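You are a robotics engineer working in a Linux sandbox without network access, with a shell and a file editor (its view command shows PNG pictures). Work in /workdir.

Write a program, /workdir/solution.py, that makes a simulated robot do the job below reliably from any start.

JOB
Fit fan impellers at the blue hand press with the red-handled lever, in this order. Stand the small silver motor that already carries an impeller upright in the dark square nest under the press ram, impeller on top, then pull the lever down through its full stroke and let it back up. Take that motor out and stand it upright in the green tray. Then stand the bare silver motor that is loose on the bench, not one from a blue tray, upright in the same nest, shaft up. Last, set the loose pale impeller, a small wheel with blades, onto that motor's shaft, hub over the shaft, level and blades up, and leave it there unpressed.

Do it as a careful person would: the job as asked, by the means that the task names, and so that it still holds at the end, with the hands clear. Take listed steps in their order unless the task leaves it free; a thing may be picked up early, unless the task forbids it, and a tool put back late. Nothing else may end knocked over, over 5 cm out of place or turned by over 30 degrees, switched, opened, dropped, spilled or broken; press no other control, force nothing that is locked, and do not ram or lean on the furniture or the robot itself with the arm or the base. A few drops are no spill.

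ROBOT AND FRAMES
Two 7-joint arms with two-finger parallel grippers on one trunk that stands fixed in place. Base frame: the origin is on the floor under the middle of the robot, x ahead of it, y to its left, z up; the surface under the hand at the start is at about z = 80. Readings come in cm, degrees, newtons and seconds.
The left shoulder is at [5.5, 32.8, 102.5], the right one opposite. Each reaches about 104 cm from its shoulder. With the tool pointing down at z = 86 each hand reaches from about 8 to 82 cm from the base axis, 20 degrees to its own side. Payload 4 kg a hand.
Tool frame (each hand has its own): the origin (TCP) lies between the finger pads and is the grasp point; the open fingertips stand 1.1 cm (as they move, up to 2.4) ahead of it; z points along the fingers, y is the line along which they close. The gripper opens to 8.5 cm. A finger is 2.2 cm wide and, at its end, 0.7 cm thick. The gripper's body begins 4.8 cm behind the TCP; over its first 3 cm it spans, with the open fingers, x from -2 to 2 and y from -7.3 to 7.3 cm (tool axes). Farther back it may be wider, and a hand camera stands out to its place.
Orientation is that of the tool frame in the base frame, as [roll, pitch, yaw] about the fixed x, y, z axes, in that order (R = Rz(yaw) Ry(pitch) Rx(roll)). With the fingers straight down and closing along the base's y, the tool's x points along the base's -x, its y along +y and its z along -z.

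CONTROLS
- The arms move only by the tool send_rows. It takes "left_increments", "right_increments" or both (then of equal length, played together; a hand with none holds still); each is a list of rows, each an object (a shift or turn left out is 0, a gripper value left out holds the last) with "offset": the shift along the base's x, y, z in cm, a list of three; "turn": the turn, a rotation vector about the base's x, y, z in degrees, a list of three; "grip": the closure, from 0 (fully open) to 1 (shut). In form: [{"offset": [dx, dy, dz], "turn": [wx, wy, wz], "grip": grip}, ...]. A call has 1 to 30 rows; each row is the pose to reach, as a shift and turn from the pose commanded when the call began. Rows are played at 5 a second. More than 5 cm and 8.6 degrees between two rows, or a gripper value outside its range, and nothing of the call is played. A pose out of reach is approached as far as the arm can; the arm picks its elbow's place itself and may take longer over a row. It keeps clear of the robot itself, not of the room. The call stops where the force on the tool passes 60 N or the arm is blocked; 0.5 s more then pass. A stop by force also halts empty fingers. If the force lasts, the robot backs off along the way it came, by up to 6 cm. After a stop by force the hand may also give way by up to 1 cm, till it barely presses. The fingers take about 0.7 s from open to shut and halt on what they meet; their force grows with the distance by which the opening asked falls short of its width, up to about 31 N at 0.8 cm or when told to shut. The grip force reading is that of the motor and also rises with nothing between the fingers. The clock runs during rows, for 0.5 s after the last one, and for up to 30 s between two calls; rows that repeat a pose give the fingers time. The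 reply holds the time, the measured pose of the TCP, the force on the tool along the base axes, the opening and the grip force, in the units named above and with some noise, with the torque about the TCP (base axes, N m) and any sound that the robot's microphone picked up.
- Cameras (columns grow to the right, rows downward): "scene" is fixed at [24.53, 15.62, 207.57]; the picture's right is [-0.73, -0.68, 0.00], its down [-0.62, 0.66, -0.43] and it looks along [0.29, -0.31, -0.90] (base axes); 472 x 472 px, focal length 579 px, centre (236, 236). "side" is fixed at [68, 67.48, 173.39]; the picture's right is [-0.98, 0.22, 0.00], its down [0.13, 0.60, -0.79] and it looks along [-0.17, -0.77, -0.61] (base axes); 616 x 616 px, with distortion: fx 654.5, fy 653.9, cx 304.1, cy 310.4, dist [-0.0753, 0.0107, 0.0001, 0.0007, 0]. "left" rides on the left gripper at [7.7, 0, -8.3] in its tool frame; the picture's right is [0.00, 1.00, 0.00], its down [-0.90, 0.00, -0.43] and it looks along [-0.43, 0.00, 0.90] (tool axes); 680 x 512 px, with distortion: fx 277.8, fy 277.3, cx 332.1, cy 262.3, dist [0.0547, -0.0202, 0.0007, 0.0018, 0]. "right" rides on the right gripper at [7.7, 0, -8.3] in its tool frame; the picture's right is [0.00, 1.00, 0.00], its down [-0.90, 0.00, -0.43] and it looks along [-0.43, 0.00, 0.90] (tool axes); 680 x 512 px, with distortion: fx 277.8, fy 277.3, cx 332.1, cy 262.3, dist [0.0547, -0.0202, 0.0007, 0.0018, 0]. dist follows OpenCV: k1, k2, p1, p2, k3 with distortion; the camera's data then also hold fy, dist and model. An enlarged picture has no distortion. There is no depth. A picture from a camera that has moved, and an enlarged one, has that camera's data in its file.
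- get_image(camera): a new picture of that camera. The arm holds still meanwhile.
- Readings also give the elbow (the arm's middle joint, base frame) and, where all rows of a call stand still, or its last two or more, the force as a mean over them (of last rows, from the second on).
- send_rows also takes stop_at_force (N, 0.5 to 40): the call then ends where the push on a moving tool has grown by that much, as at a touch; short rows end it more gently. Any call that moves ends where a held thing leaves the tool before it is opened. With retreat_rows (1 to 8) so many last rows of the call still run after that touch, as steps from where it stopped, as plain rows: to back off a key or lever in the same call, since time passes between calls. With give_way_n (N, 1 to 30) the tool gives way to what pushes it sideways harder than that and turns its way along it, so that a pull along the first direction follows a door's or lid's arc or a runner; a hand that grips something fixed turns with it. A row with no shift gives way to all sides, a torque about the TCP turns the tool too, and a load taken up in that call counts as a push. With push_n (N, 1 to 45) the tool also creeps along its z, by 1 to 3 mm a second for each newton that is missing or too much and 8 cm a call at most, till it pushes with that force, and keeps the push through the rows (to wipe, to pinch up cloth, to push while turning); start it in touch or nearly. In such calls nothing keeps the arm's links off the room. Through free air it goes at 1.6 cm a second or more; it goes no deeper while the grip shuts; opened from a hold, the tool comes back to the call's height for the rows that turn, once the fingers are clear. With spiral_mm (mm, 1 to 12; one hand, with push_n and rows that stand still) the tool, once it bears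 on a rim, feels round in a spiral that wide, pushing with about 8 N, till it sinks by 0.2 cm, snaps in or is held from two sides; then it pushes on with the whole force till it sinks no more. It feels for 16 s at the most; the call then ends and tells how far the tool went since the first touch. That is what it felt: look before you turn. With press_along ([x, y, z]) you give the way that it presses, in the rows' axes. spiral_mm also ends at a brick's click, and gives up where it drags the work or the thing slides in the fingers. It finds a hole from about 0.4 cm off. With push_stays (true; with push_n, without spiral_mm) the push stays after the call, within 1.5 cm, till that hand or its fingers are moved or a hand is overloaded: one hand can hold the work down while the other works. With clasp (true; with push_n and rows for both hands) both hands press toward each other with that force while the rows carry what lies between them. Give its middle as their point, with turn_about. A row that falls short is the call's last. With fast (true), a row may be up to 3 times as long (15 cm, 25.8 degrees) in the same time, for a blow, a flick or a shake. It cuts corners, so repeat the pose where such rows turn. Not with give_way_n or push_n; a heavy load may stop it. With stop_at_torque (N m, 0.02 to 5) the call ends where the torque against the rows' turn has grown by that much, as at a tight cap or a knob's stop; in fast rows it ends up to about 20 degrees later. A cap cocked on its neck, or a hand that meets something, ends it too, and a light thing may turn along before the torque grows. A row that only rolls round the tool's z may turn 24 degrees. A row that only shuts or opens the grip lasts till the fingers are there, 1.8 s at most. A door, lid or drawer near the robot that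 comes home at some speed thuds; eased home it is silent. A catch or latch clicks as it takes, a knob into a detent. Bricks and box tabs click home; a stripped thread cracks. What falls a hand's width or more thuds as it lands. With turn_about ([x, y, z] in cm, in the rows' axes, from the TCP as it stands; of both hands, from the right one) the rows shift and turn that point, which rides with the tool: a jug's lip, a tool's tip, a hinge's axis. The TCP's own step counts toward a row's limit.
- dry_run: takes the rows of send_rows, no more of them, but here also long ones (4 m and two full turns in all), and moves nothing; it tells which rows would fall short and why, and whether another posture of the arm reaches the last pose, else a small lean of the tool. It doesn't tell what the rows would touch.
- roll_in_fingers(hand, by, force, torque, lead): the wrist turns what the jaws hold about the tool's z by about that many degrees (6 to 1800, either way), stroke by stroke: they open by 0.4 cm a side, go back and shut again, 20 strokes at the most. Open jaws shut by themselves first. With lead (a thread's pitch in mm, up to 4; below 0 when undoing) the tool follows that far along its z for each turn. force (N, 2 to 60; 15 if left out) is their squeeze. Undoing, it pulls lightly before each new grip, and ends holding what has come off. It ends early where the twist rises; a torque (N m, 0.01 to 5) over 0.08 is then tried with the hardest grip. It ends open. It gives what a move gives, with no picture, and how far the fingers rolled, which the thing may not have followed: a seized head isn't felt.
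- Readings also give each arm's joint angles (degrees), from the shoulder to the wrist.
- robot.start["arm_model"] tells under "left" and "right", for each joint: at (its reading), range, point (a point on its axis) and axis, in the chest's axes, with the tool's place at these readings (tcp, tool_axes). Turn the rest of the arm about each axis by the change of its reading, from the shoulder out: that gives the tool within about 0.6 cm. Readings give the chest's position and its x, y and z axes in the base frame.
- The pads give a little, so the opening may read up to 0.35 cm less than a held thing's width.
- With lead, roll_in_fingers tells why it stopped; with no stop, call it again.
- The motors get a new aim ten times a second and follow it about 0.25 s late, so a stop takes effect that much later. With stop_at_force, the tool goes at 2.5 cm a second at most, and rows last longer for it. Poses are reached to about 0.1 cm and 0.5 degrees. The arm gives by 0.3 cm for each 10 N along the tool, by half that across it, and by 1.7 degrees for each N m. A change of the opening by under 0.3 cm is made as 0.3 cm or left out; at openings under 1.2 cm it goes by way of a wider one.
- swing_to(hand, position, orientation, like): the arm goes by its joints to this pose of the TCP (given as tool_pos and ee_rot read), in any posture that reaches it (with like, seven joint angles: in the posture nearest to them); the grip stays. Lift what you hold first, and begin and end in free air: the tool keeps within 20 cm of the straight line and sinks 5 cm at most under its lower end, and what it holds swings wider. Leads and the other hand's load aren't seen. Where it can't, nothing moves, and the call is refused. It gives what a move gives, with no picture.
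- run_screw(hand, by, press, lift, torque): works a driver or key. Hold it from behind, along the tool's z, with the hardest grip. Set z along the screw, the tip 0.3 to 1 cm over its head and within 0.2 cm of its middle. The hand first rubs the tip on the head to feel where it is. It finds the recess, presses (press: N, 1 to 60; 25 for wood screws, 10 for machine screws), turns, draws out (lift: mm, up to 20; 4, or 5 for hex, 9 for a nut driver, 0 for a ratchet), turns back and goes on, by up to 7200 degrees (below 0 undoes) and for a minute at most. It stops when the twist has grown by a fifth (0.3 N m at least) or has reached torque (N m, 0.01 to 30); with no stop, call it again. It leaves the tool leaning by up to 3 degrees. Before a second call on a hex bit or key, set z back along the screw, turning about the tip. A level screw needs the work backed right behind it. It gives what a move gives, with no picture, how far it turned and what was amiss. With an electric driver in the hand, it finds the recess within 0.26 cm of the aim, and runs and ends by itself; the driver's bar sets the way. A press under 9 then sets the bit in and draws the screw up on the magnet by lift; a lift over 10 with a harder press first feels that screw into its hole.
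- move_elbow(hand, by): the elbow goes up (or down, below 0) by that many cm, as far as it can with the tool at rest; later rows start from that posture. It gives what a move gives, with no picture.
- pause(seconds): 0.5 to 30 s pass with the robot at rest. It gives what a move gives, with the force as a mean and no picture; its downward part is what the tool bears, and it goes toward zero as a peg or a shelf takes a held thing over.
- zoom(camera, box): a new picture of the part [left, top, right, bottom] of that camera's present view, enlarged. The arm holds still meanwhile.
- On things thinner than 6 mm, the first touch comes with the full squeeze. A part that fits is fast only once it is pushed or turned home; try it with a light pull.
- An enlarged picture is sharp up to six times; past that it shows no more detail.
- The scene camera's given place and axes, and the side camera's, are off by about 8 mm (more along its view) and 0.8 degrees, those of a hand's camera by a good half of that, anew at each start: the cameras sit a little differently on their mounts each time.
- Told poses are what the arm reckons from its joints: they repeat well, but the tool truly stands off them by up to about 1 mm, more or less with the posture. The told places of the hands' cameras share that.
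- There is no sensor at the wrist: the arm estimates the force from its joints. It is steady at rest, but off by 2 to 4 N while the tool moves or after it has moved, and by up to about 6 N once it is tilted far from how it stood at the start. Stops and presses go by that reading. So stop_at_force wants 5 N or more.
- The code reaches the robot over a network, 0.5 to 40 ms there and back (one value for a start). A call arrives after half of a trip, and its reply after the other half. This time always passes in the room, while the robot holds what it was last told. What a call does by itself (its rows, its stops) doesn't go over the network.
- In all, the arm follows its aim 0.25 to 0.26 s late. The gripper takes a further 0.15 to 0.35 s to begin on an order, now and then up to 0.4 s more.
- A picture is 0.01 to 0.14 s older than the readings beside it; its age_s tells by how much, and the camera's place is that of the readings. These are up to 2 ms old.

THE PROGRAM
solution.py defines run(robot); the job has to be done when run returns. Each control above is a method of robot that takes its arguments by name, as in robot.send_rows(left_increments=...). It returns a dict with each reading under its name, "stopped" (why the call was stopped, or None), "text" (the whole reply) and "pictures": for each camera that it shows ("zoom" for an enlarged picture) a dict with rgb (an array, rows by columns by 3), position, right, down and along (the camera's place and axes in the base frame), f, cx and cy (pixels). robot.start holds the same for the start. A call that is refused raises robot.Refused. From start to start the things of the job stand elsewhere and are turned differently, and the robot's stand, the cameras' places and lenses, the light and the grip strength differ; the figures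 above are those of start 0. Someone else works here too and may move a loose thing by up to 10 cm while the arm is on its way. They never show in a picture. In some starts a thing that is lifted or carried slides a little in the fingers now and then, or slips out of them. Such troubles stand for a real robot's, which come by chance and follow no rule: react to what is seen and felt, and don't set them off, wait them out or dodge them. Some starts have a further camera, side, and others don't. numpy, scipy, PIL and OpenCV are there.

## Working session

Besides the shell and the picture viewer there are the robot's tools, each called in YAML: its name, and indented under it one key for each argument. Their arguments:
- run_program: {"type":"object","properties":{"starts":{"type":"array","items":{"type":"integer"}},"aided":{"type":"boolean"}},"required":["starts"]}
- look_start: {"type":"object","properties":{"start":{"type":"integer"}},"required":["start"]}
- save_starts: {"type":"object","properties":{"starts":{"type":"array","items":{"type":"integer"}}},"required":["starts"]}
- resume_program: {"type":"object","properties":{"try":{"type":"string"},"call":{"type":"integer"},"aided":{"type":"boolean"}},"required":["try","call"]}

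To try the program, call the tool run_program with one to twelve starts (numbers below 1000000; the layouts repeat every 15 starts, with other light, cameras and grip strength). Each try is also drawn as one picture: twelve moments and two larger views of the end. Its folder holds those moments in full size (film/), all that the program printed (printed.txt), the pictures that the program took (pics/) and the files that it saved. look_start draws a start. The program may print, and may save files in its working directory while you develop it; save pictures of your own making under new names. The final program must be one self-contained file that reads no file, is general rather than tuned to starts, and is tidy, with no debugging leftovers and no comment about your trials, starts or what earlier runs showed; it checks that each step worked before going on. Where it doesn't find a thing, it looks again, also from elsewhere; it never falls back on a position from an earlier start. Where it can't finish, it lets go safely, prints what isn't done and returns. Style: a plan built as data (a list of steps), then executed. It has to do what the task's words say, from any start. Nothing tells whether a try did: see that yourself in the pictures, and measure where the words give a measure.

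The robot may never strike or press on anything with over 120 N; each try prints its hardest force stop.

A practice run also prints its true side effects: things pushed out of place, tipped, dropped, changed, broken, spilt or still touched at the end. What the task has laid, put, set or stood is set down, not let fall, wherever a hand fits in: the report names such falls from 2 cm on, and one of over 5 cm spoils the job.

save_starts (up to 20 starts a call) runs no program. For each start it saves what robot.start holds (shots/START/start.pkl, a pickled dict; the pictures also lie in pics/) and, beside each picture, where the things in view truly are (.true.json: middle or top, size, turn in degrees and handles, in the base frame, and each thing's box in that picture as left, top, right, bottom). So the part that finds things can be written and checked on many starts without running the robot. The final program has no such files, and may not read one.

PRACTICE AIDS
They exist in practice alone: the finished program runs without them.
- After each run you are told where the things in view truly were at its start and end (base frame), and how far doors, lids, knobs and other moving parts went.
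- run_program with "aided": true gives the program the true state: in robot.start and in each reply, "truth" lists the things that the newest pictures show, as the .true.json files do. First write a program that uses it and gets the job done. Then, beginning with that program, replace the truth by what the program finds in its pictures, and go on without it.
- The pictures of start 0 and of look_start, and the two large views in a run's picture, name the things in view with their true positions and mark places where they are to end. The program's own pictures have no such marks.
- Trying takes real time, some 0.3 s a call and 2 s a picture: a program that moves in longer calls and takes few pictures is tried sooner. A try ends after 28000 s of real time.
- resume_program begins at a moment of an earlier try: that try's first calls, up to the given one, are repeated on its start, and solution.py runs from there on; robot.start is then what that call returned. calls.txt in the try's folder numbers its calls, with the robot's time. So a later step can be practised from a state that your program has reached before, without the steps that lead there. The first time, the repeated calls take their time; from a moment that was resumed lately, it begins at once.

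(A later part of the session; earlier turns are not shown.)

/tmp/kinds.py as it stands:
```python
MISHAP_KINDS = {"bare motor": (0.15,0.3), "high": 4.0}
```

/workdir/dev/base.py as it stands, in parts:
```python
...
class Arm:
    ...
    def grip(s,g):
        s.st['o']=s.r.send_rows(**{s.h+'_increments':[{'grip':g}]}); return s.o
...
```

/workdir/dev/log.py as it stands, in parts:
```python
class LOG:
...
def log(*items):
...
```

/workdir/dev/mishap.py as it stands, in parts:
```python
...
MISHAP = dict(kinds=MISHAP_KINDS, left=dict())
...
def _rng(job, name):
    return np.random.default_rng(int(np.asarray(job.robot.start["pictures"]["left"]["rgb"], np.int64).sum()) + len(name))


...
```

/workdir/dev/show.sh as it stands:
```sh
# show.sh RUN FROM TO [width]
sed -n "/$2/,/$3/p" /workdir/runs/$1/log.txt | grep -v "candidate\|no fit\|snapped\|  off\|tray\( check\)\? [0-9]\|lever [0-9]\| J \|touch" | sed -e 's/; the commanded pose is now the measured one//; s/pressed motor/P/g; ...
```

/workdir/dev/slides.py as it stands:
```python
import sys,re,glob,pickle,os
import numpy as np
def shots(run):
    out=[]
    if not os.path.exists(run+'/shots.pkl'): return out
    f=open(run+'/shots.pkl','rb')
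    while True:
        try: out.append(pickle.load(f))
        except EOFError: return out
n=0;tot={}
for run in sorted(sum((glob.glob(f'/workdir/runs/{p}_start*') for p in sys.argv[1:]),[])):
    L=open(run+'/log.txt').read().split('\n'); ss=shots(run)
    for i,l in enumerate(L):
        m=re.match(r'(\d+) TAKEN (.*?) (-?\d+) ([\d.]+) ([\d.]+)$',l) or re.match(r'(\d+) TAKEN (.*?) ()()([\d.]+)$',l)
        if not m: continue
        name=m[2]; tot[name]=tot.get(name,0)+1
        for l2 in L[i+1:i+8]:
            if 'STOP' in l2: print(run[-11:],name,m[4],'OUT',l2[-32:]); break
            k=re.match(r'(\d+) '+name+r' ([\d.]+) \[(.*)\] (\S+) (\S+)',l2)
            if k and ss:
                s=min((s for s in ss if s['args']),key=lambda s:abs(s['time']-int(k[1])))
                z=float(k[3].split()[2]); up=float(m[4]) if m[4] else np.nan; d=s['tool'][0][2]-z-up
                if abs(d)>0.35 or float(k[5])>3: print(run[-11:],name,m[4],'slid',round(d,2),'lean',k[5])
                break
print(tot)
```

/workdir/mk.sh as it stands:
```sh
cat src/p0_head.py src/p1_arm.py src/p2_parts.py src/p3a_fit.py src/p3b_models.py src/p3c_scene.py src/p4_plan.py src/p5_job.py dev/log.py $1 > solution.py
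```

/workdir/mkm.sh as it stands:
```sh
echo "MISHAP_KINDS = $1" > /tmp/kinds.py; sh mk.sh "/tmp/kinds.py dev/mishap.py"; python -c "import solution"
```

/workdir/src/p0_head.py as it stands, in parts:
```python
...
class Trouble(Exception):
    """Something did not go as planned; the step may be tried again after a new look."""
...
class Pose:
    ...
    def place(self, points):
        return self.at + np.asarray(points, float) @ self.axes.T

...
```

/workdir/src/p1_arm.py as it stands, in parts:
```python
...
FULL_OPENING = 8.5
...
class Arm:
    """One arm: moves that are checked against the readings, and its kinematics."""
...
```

```bash
cd /workdir; python dev/slides.py 032; sh dev/show.sh 032_start93 "DONE stand the bare" "DONE take"; sed -n '/TAKEN pressed/,/DONE stand that/p' runs/032_start92/log.txt
```

```text
032_start92 bare motor 5.95 slid 6.96 lean 0.06
032_start93 pressed motor 2.55 slid 0.8 lean 19.98
032_start93 impeller 2.05 OUT ed one 1 [53.36 2.40 83.77] 0.00
{'motor with the loose impeller': 6, 'pressed motor': 6, 'bare motor': 7, 'impeller': 7}
202 DONE stand the B in the nest
210 impeller 0.67 [45.30 -3.31 80.16] 8.40 0.17
216 TAKEN impeller 66 2.05 5.12
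220 STOP  15 : the held thing left the tool 1 [53.36 2.40 83.77] 0.00
220 TROUBLE the arm was stopped:  15 : the held thing left the tool [53.36 2.40 83.77 -38.15] 66.00 0.00 [move, put, carry, follow, follow]
220 LETGO
226 impeller 0.68 [52.03 0.66 80.12] 6.37 0.28
233 impeller 0.69 [51.99 0.63 80.11] 6.39 0.17
239 TAKEN impeller 66 2.05 5.12
243 B 0.53 [67.94 7.94 83.82] -0.43 0.00
244 impeller 0.68 [59.96 6.87 85.67] -0.48 0.69
249 impeller 0.71 [67.91 7.89 89.64] -0.54 0.63
252 LETGO
259 impeller 0.70 [67.93 7.99 89.18] -0.59 0.01
259 DONE set the loose impeller on its shaft
261 DONE take the hand away
139 TAKEN pressed motor 70 2.55 2.71
149 tray check 0.42 0.36 18
150 pressed motor 0.79 [52.42 -47.14 82.02] -4.38 0.21
153 pressed motor 0.80 [52.47 -47.30 80.96] -4.37 0.10
153   off [0.02 -0.05 0.52]
156   touch [0.05 -0.05 0.11] [0.80 0.10 7.80]
156 LETGO
162 pressed motor 0.69 [52.46 -47.29 80.50] -37.11 0.18
162    snapped pressed motor [52.47 -47.29 80.47]
162 tray check 0.36 0.25 18
162 DONE stand that motor in the green tray
```

```bash
cd /workdir; cat >> dev/mishap.py <<'E'
_arm_follow = Arm.follow


def _arm_follow_and_lose(self, waypoints, step):
    """Open the fingers somewhere on the last approach to a place."""
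    job = LOG.job
    load = job and job.scene.load
    name = load and "late " + load.kind.name
    if name in MISHAP["kinds"] and MISHAP["left"].get(name, 1) and len(waypoints) == 3 and step == 1.0:
        MISHAP["left"][name] = 0
        part = _rng(job, name).uniform(*MISHAP["kinds"][name])
        first, second = waypoints[:2]
        goal = first[0] + part * (second[0] - first[0])
        _arm_follow(self, [first], step)
        count = int(np.linalg.norm(goal - self.position)) + 1
        rows = [{"offset": ((goal - self.position) * min(k / count, 1)).tolist()} for k in range(1, count + 1)]
        rows[max(count - 2, 0)]["grip"] = 1 - load.grip.opening / FULL_OPENING
        self.reply = self.robot.send_rows(left_increments=rows)
        log("MISHAP", name, part, job.here)
        raise Trouble("practice mishap")
    return _arm_follow(self, waypoints, step)


Arm.follow = _arm_follow_and_lose
E
sh mkm.sh '{"late impeller": (0.05,0.9)}' && echo built
```

```text
built
```

run_program:
  starts: [75,76,78,80,82,84]

```text
start 75: the program ran to its end; ended at 455 s after 255 calls; force stops 0; side effects: none; picture: runs/033_start75/film.png
truly, at the start (base frame, cm): motor with loose impeller middle [56.9, 0.5, 82.6], turned 3.0 degrees; arbor press nest top [68.0, 3.0, 83.8], turned -90.0 degrees; arbor press lever middle [74.5, -3.0, 116.3], turned to -0.0 degrees (shut 0.0, open 100.0); passed tray top [49.2, -45.5, 80.4], turned -92.0 degrees; untested small motor middle [47.2, -18.0, 82.6], turned 145.0 degrees; unchecked impeller middle [40.6, -13.8, 80.8], turned 82.0 degrees; motor tester ram middle [70.0, -30.0, 103.9], slid to 0.0 (shut 0.0, open 8.5); passed tray middle [49.2, -45.5, 81.5], turned -92.0 degrees; motor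 tester power switch middle [67.5, -42.7, 84.8], turned to 0.0 degrees (shut 0.0, open 70.0); arbor press ram middle [68.0, 3.0, 106.5], slid to -0.0 (shut 0.0, open 6.0); motor tester start button middle [68.1, -48.0, 84.5], slid to -0.0 (shut 0.0, open 0.4)
truly, at the end (base frame, cm): motor with loose impeller middle [51.2, -49.9, 83.0], turned -55.0 degrees; arbor press nest top [68.0, 3.0, 83.8], turned -90.0 degrees; arbor press lever middle [74.5, -3.0, 116.3], turned to -0.0 degrees (shut 0.0, open 100.0); passed tray top [49.2, -45.5, 80.4], turned -92.0 degrees; untested small motor middle [68.0, 3.1, 86.4], turned -168.0 degrees; unchecked impeller middle [68.0, 3.1, 89.9], turned 158.0 degrees; arbor press ram middle [68.0, 3.0, 106.5], slid to 0.0 (shut 0.0, open 6.0); motor tester ram middle [70.0, -30.0, 103.9], slid to 0.0 (shut 0.0, open 8.5); motor bench tools drawer middle [42.0, -23.0, 69.0], slid to 0.0 (shut 0.0, open 35.2); motor reject tray middle [40.0, -68.3, 82.5], turned 0.0 degrees
truly, parts that move: arbor press lever turns from 0 (shut) to 100 (open) degrees: -0 at the start, -0 to 100 on the way, -0 at the end; motor tester ram slides from 0 (shut) to 85 (open) mm: 0 at the start, 0 to 0 on the way, 0 at the end; motor tester power switch turns from 0 (shut) to 70 (open) degrees: 0 at the start, 0 to 0 on the way, 0 at the end; arbor press ram slides from 0 (shut) to 60 (open) mm: -0 at the start, -0 to 60 on the way, 0 at the end; motor tester start button slides from 0 (shut) to 4 (open) mm: -0 at the start, -0 to -0 on the way, -0 at the end; impeller balancer power switch turns from 0 (shut) to 70 (open) degrees: 0 at the start, 0 to 0 on the way, 0 at the end; impeller slides from 0 (shut) to 5 (open) mm: 0 at the start, 0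 to 5 on the way, 5 at the end; motor bench tools drawer slides from 0 (shut) to 352 (open) mm: 0 at the start, 0 to 0 on the way, 0 at the end
Trouble while trying to set the loose impeller on its shaft: practice mishap.
The job is done.

start 76: the program ran to its end; ended at 456 s after 253 calls; force stops 0; side effects: none; picture: runs/033_start76/film.png
truly, at the start (base frame, cm): motor with loose impeller middle [65.6, 19.3, 82.6], turned 137.0 degrees; arbor press nest top [68.0, 8.0, 83.8], turned -90.0 degrees; arbor press lever middle [74.5, 2.0, 116.3], turned to -0.0 degrees (shut 0.0, open 100.0); passed tray top [37.9, -22.1, 80.4], turned 90.0 degrees; untested small motor middle [51.5, 6.1, 82.6], turned 90.0 degrees; unchecked impeller middle [39.9, -3.9, 80.8], turned -77.0 degrees; passed tray middle [37.9, -22.1, 81.5], turned 90.0 degrees; motor reject tray middle [40.0, -48.1, 82.5], turned 0.0 degrees; motor tester ram middle [70.0, -25.0, 103.9], slid to 0.0 (shut 0.0, open 8.5); arbor press ram middle [68.0, 8.0, 106.5], slid to -0.0 (shut 0.0, open 6.0); motor tester power switch middle [67.5, -37.7, 84.8], turned to 0.0 degrees (shut 0.0, open 70.0); impeller middle [65.6, 19.3, 85.5], slid to 0.0 (shut 0.0, open 0.5); motor tester start button middle [68.1, -43.0, 84.5], slid to -0.0 (shut 0.0, open 0.4)
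truly, at the end (base frame, cm): motor with loose impeller middle [41.3, -26.4, 83.0], turned 162.0 degrees; arbor press nest top [68.0, 8.0, 83.8], turned -90.0 degrees; arbor press lever middle [74.5, 2.0, 116.3], turned to -0.0 degrees (shut 0.0, open 100.0); passed tray top [37.9, -22.1, 80.4], turned 90.0 degrees; untested small motor middle [67.9, 8.0, 86.4], turned 130.0 degrees; unchecked impeller middle [67.9, 8.0, 89.9], turned 27.0 degrees; arbor press ram middle [68.0, 8.0, 106.5], slid to 0.0 (shut 0.0, open 6.0); motor tester ram middle [70.0, -25.0, 103.9], slid to 0.0 (shut 0.0, open 8.5); passed tray middle [37.9, -22.1, 81.5], turned 90.0 degrees; motor bench tools drawer middle [42.0, -18.0, 69.0], slid to 0.0 (shut 0.0, open 35.2); impeller middle [41.3, -26.4, 85.4], slid to 0.5 (shut 0.0, open 0.5); to check tray middle [38.0, -73.1, 81.5], turned -90.0 degrees; motor reject tray middle [40.0, -48.1, 82.5], turned 0.0 degrees
truly, parts that move: arbor press lever turns from 0 (shut) to 100 (open) degrees: -0 at the start, -0 to 100 on the way, -0 at the end; motor tester ram slides from 0 (shut) to 85 (open) mm: 0 at the start, 0 to 0 on the way, 0 at the end; arbor press ram slides from 0 (shut) to 60 (open) mm: -0 at the start, -0 to 60 on the way, 0 at the end; motor tester power switch turns from 0 (shut) to 70 (open) degrees: 0 at the start, 0 to 0 on the way, 0 at the end; impeller slides from 0 (shut) to 5 (open) mm: 0 at the start, 0 to 5 on the way, 5 at the end; motor tester start button slides from 0 (shut) to 4 (open) mm: -0 at the start, -0 to -0 on the way, -0 at the end; impeller balancer power switch turns from 0 (shut) to 70 (open) degrees: 0 at the start, 0 to 0 on the way, 0 at the end; motor bench tools drawer slides from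 0 (shut) to 352 (open) mm: 0 at the start, 0 to 0 on the way, 0 at the end
Trouble while trying to set the loose impeller on its shaft: practice mishap.
The job is done.

start 78: the program ran to its end; ended at 545 s after 297 calls; force stops 0; side effects: none; picture: runs/033_start78/film.png
truly, at the start (base frame, cm): motor with loose impeller middle [51.6, 8.8, 82.6], turned -58.0 degrees; arbor press nest top [68.0, 8.0, 83.8], turned -90.0 degrees; arbor press lever middle [74.5, 2.0, 116.3], turned to -0.0 degrees (shut 0.0, open 100.0); passed tray top [39.9, -24.6, 80.4], turned -136.0 degrees; untested small motor middle [44.6, 20.5, 82.6], turned 142.0 degrees; unchecked impeller middle [45.3, -3.3, 80.8], turned 5.0 degrees; passed tray middle [39.9, -24.6, 81.5], turned -136.0 degrees; motor tester ram middle [70.0, -25.0, 103.9], slid to 0.0 (shut 0.0, open 8.5); motor reject tray middle [40.0, -51.1, 82.5], turned 0.0 degrees; impeller middle [51.6, 8.8, 85.5], slid to 0.0 (shut 0.0, open 0.5); arbor press ram middle [68.0, 8.0, 106.5], slid to -0.0 (shut 0.0, open 6.0); motor tester power switch middle [67.5, -37.7, 84.8], turned to 0.0 degrees (shut 0.0, open 70.0); motor tester start button middle [68.1, -43.0, 84.5], slid to -0.0 (shut 0.0, open 0.4)
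truly, at the end (base frame, cm): motor with loose impeller middle [47.4, -20.4, 83.0], turned -63.0 degrees; arbor press nest top [68.0, 8.0, 83.8], turned -90.0 degrees; arbor press lever middle [74.5, 2.0, 116.3], turned to -0.0 degrees (shut 0.0, open 100.0); passed tray top [39.9, -24.6, 80.4], turned -136.0 degrees; untested small motor middle [68.0, 8.0, 86.4], turned 116.0 degrees; unchecked impeller middle [68.1, 8.0, 89.9], turned 25.0 degrees; arbor press ram middle [68.0, 8.0, 106.5], slid to 0.0 (shut 0.0, open 6.0); impeller middle [47.4, -20.4, 85.4], slid to 0.5 (shut 0.0, open 0.5); motor tester ram middle [70.0, -25.0, 103.9], slid to 0.0 (shut 0.0, open 8.5); motor bench tools drawer middle [42.0, -18.0, 69.0], slid to 0.0 (shut 0.0, open 35.2); passed tray middle [39.9, -24.6, 81.5], turned -136.0 degrees; motor reject tray middle [40.0, -51.1, 82.5], turned 0.0 degrees; to check tray middle [38.0, -76.1, 81.5], turned -90.0 degrees
truly, parts that move: arbor press lever turns from 0 (shut) to 100 (open) degrees: -0 at the start, -0 to 100 on the way, -0 at the end; motor tester ram slides from 0 (shut) to 85 (open) mm: 0 at the start, 0 to 0 on the way, 0 at the end; impeller slides from 0 (shut) to 5 (open) mm: 0 at the start, 0 to 5 on the way, 5 at the end; arbor press ram slides from 0 (shut) to 60 (open) mm: -0 at the start, -0 to 60 on the way, 0 at the end; motor tester power switch turns from 0 (shut) to 70 (open) degrees: 0 at the start, 0 to 0 on the way, 0 at the end; motor tester start button slides from 0 (shut) to 4 (open) mm: -0 at the start, -0 to -0 on the way, -0 at the end; impeller balancer power switch turns from 0 (shut) to 70 (open) degrees: 0 at the start, 0 to 0 on the way, 0 at the end; motor bench tools drawer slides from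 0 (shut) to 352 (open) mm: 0 at the start, 0 to 0 on the way, 0 at the end
Trouble while trying to set the loose impeller on its shaft: practice mishap.
Trouble while trying to set the loose impeller on its shaft: the arm was stopped: stopped in row 9 (left hand): the held thing left the tool; the commanded pose is now the measured one.
Trouble while trying to set the loose impeller on its shaft: the fallen impeller is not as it was.
The job is done.

start 80: the program ran to its end; ended at 349 s after 209 calls; force stops 0; side effects: none; picture: runs/033_start80/film.png
truly, at the start (base frame, cm): motor with loose impeller middle [60.0, 19.8, 82.6], turned -91.0 degrees; arbor press nest top [73.0, 13.0, 83.8], turned -90.0 degrees; arbor press lever middle [79.5, 7.0, 116.3], turned to -0.0 degrees (shut 0.0, open 100.0); passed tray top [36.9, -6.4, 80.4], turned 83.0 degrees; untested small motor middle [40.8, 12.5, 82.6], turned 114.0 degrees; unchecked impeller middle [54.9, -0.2, 80.8], turned 118.0 degrees; motor reject tray middle [45.0, -44.3, 82.5], turned 0.0 degrees; impeller middle [60.0, 19.8, 85.5], slid to 0.0 (shut 0.0, open 0.5); motor tester ram middle [75.0, -20.0, 103.9], slid to 0.0 (shut 0.0, open 8.5); arbor press ram middle [73.0, 13.0, 106.5], slid to -0.0 (shut 0.0, open 6.0); passed tray middle [36.9, -6.4, 81.5], turned 83.0 degrees
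truly, at the end (base frame, cm): motor with loose impeller middle [34.1, -11.7, 83.0], turned 153.0 degrees; arbor press nest top [73.0, 13.0, 83.8], turned -90.0 degrees; arbor press lever middle [79.5, 7.0, 116.3], turned to -0.0 degrees (shut 0.0, open 100.0); passed tray top [36.9, -6.4, 80.4], turned 82.0 degrees; untested small motor middle [73.1, 13.1, 86.4], turned -172.0 degrees; unchecked impeller middle [73.0, 13.1, 89.9], turned 26.0 degrees; arbor press ram middle [73.0, 13.0, 106.5], slid to 0.0 (shut 0.0, open 6.0); passed tray middle [36.9, -6.4, 81.5], turned 82.0 degrees; motor tester ram middle [75.0, -20.0, 103.9], slid to 0.0 (shut 0.0, open 8.5); impeller middle [34.1, -11.7, 85.4], slid to 0.5 (shut 0.0, open 0.5); motor bench tools drawer middle [47.0, -13.0, 69.0], slid to 0.0 (shut 0.0, open 35.2); to check tray middle [43.0, -69.3, 81.5], turned -90.0 degrees
truly, parts that move: arbor press lever turns from 0 (shut) to 100 (open) degrees: -0 at the start, -0 to 100 on the way, -0 at the end; impeller slides from 0 (shut) to 5 (open) mm: 0 at the start, 0 to 5 on the way, 5 at the end; motor tester ram slides from 0 (shut) to 85 (open) mm: 0 at the start, 0 to 0 on the way, 0 at the end; arbor press ram slides from 0 (shut) to 60 (open) mm: -0 at the start, -0 to 60 on the way, 0 at the end; impeller balancer power switch turns from 0 (shut) to 70 (open) degrees: 0 at the start, 0 to 0 on the way, 0 at the end; motor bench tools drawer slides from 0 (shut) to 352 (open) mm: 0 at the start, 0 to 0 on the way, 0 at the end; motor tester power switch turns from 0 (shut) to 70 (open) degrees: 0 at the start, 0 to 0 on the way, 0 at the end; motor tester start button slides from 0 (shut) to 4 (open) mm: -0 at the start, -0 to -0 on the way, -0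 at the end
Trouble while trying to set the loose impeller on its shaft: practice mishap.
The job is done.

start 82: the program ran to its end; ended at 442 s after 253 calls; force stops 0; side effects: none; picture: runs/033_start82/film.png
truly, at the start (base frame, cm): motor with loose impeller middle [59.3, 14.0, 82.6], turned 149.0 degrees; arbor press nest top [73.0, 13.0, 83.8], turned -90.0 degrees; arbor press lever middle [79.5, 7.0, 116.3], turned to -0.0 degrees (shut 0.0, open 100.0); passed tray top [43.7, -15.3, 80.4], turned 135.0 degrees; untested small motor middle [66.4, -2.2, 82.6], turned -148.0 degrees; unchecked impeller middle [46.5, 4.6, 80.8], turned -154.0 degrees; motor reject tray middle [45.0, -41.9, 82.5], turned 0.0 degrees; passed tray middle [43.7, -15.3, 81.5], turned 135.0 degrees; impeller middle [59.3, 14.0, 85.5], slid to 0.0 (shut 0.0, open 0.5); motor tester ram middle [75.0, -20.0, 103.9], slid to 0.0 (shut 0.0, open 8.5); arbor press ram middle [73.0, 13.0, 106.5], slid to -0.0 (shut 0.0, open 6.0)
truly, at the end (base frame, cm): motor with loose impeller middle [46.1, -20.8, 83.0], turned 130.0 degrees; arbor press nest top [73.0, 13.0, 83.8], turned -90.0 degrees; arbor press lever middle [79.5, 7.0, 116.3], turned to -0.0 degrees (shut 0.0, open 100.0); passed tray top [43.7, -15.3, 80.4], turned 135.0 degrees; untested small motor middle [73.0, 13.0, 86.4], turned -148.0 degrees; unchecked impeller middle [73.0, 13.0, 89.9], turned -151.0 degrees; arbor press ram middle [73.0, 13.0, 106.5], slid to 0.0 (shut 0.0, open 6.0); passed tray middle [43.7, -15.3, 81.5], turned 135.0 degrees; motor tester ram middle [75.0, -20.0, 103.9], slid to 0.0 (shut 0.0, open 8.5); impeller middle [46.1, -20.8, 85.4], slid to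 0.5 (shut 0.0, open 0.5); motor bench tools drawer middle [47.0, -13.0, 69.0], slid to 0.0 (shut 0.0, open 35.2); to check tray middle [43.0, -66.9, 81.5], turned -90.0 degrees
truly, parts that move: arbor press lever turns from 0 (shut) to 100 (open) degrees: -0 at the start, -0 to 100 on the way, -0 at the end; impeller slides from 0 (shut) to 5 (open) mm: 0 at the start, 0 to 5 on the way, 5 at the end; motor tester ram slides from 0 (shut) to 85 (open) mm: 0 at the start, 0 to 0 on the way, 0 at the end; arbor press ram slides from 0 (shut) to 60 (open) mm: -0 at the start, -0 to 60 on the way, 0 at the end; impeller balancer power switch turns from 0 (shut) to 70 (open) degrees: 0 at the start, 0 to 0 on the way, 0 at the end; motor bench tools drawer slides from 0 (shut) to 352 (open) mm: 0 at the start, 0 to 0 on the way, 0 at the end; motor tester power switch turns from 0 (shut) to 70 (open) degrees: 0 at the start, 0 to 0 on the way, 0 at the end; motor tester start button slides from 0 (shut) to 4 (open) mm: -0 at the start, -0 to -0 on the way, -0 at the end
Trouble while trying to set the loose impeller on its shaft: practice mishap.
The job is done.

start 84: the program ran to its end; ended at 388 s after 223 calls; force stops 0; side effects: none; picture: runs/033_start84/film.png
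truly, at the start (base frame, cm): motor with loose impeller middle [65.9, 39.8, 82.6], turned 89.0 degrees; arbor press nest top [73.0, 23.0, 83.8], turned -90.0 degrees; arbor press lever middle [79.5, 17.0, 116.3], turned to -0.0 degrees (shut 0.0, open 100.0); passed tray top [58.1, -25.7, 80.4], turned -22.0 degrees; untested small motor middle [58.6, 11.6, 82.6], turned 174.0 degrees; unchecked impeller middle [48.7, 13.7, 80.8], turned 11.0 degrees; motor reject tray middle [45.0, -50.3, 82.5], turned 0.0 degrees; arbor press ram middle [73.0, 23.0, 106.5], slid to -0.0 (shut 0.0, open 6.0); passed tray middle [58.1, -25.7, 81.5], turned -22.0 degrees; impeller middle [65.9, 39.8, 85.5], slid to 0.0 (shut 0.0, open 0.5); impeller balancer power switch middle [56.5, -56.0, 84.0], turned to 0.0 degrees (shut 0.0, open 70.0)
truly, at the end (base frame, cm): motor with loose impeller middle [64.2, -25.9, 83.0], turned 75.0 degrees; arbor press nest top [73.0, 23.0, 83.8], turned -90.0 degrees; arbor press lever middle [79.5, 17.0, 116.3], turned to -0.0 degrees (shut 0.0, open 100.0); passed tray top [58.1, -25.7, 80.4], turned -22.0 degrees; untested small motor middle [73.0, 23.0, 86.4], turned 144.0 degrees; unchecked impeller middle [73.0, 23.1, 89.9], turned 72.0 degrees; arbor press ram middle [73.0, 23.0, 106.5], slid to 0.0 (shut 0.0, open 6.0); motor tester ram middle [75.0, -10.0, 103.9], slid to 0.0 (shut 0.0, open 8.5); motor bench tools drawer middle [47.0, -3.0, 69.0], slid to 0.0 (shut 0.0, open 35.2); to check tray middle [43.0, -75.3, 81.5], turned -90.0 degrees; motor reject tray middle [45.0, -50.3, 82.5], turned 0.0 degrees
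truly, parts that move: arbor press lever turns from 0 (shut) to 100 (open) degrees: -0 at the start, -0 to 100 on the way, -0 at the end; arbor press ram slides from 0 (shut) to 60 (open) mm: -0 at the start, -0 to 60 on the way, 0 at the end; impeller slides from 0 (shut) to 5 (open) mm: 0 at the start, 0 to 5 on the way, 5 at the end; impeller balancer power switch turns from 0 (shut) to 70 (open) degrees: 0 at the start, 0 to 0 on the way, 0 at the end; motor tester ram slides from 0 (shut) to 85 (open) mm: 0 at the start, 0 to 0 on the way, 0 at the end; motor bench tools drawer slides from 0 (shut) to 352 (open) mm: 0 at the start, 0 to 0 on the way, 0 at the end; motor tester power switch turns from 0 (shut) to 70 (open) degrees: 0 at the start, 0 to 0 on the way, 0 at the end; motor tester start button slides from 0 (shut) to 4 (open) mm: -0 at the start, -0 to -0 on the way, -0 at the end
Trouble while trying to set the loose impeller on its shaft: practice mishap.
The job is done.
```

```bash
cd /workdir; sh mk.sh; for n in 75 76 78 80 82 84; do echo == $n; sed -n '/MISHAP/,$p' runs/033_start$n/log.txt | grep "MISHAP\|TAKEN\|TROUBLE\|snapped\|gone" | sed 's/   snapped//; s/impeller/I/g' | cut -c1-110 | awk '{k=$2$3$4; if (k!=p) print; p=k}'; done
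```

```text
== 75
219 MISHAP late I 0.46 [62.99 3.69 92.00 -8.18]
219 TROUBLE practice mishap [62.99 3.69 92.00 -8.18] 66.40 6.89 ['move', '_put_and_knock', 'put', 'set_down', 
285  overturned I [55.88 -11.46 79.98]
320  overturned I [55.98 -11.62 79.98]
329 TAKEN overturned I -24 2.45 5.21
348  fallen I [47.05 -2.66 79.98]
371  fallen I [47.10 -2.68 79.98]
381 TAKEN fallen I -24 3.30 5.14
402  I [38.07 -8.67 79.98]
425  I [38.06 -8.70 79.98]
430 TAKEN I 66 2.05 5.04
453  I [67.99 2.95 89.08]
== 76
223 MISHAP late I 0.48 [63.16 8.84 92.08 -8.05]
223 TROUBLE practice mishap [63.16 8.84 92.08 -8.05] 66.30 6.89 ['move', '_put_and_knock', 'put', 'set_down', 
282  overturned I [50.26 -11.02 80.07]
326 TAKEN overturned I -24 2.45 5.17
346  fallen I [47.76 0.40 80.07]
369  fallen I [47.71 0.39 80.07]
380 TAKEN fallen I -24 3.30 5.03
400  I [38.76 6.33 80.07]
422  I [38.77 6.37 80.07]
428 TAKEN I 66 2.05 5.17
454  I [67.85 8.13 89.17]
== 78
219 MISHAP late I 0.67 [64.63 8.28 91.89 -8.28]
219 TROUBLE practice mishap [64.63 8.28 91.89 -8.28] 66.20 6.83 ['move', '_put_and_knock', 'put', 'set_down', 
278  overturned I [57.22 11.14 80.07]
316  overturned I [57.30 11.00 80.07]
324 TAKEN overturned I -24 2.45 5.15
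327 TROUBLE the arm was stopped: stopped in row 9 (left hand): the held thing left the tool; the commanded pos
335  fallen I [55.31 9.75 78.58]
381  overturned I [55.03 9.65 80.07]
381 TROUBLE the fallen I is not as it was [54.19 8.98 88.36 36.34] 65.80 6.80 ['move', '_put_and_knock', 'put'
408  overturned I [55.06 9.56 80.07]
417 TAKEN overturned I -24 2.45 5.15
435  fallen I [46.23 3.40 80.07]
458  fallen I [46.14 3.43 80.07]
468 TAKEN fallen I -24 3.30 5.15
489  I [37.18 -2.67 80.07]
512  I [37.16 -2.65 80.07]
518 TAKEN I 66 2.05 5.15
543  I [67.96 7.83 89.17]
== 80
221 MISHAP late I 0.20 [65.99 14.00 91.88 -8.01]
221 TROUBLE practice mishap [65.99 14.00 91.88 -8.01] 66.20 6.79 ['move', '_put_and_knock', 'put', 'set_down',
272  I [49.75 17.45 79.96]
304  I [49.70 17.29 79.96]
310 TAKEN I 66 2.05 5.09
347  I [72.97 13.04 89.06]
== 82
214 MISHAP late I 0.81 [70.80 13.28 91.98 -8.12]
214 TROUBLE practice mishap [70.80 13.28 91.98 -8.12] 66.00 6.83 ['move', '_put_and_knock', 'put', 'set_down',
273  overturned I [45.63 13.17 80.06]
297  overturned I [45.69 13.14 80.06]
305 TAKEN overturned I -24 2.45 5.08
323  fallen I [54.63 19.14 80.06]
345  fallen I [54.70 19.21 80.06]
355 TAKEN fallen I -24 3.30 5.04
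378  I [48.58 28.13 80.06]
403  I [48.58 28.14 80.06]
409 TAKEN I 66 2.05 5.11
440  I [72.97 13.05 89.16]
== 84
219 MISHAP late I 0.77 [70.35 22.62 92.13 7.92]
219 TROUBLE practice mishap [70.35 22.62 92.13 7.92] 66.10 6.80 ['move', '_put_and_knock', 'put', 'set_down', 
266  fallen I [56.99 6.51 80.15]
303  fallen I [56.93 6.42 80.15]
313 TAKEN fallen I -24 3.30 5.15
335  I [44.96 9.48 80.15]
358  I [44.86 9.40 80.15]
364 TAKEN I 66 2.05 5.15
386  I [72.88 22.99 89.25]
```

```bash
cd /workdir; sh mkm.sh '{"knock bare motor": (-110,110), "knock motor with the loose impeller": (-110,110)}' && echo built
```

```text
built
```

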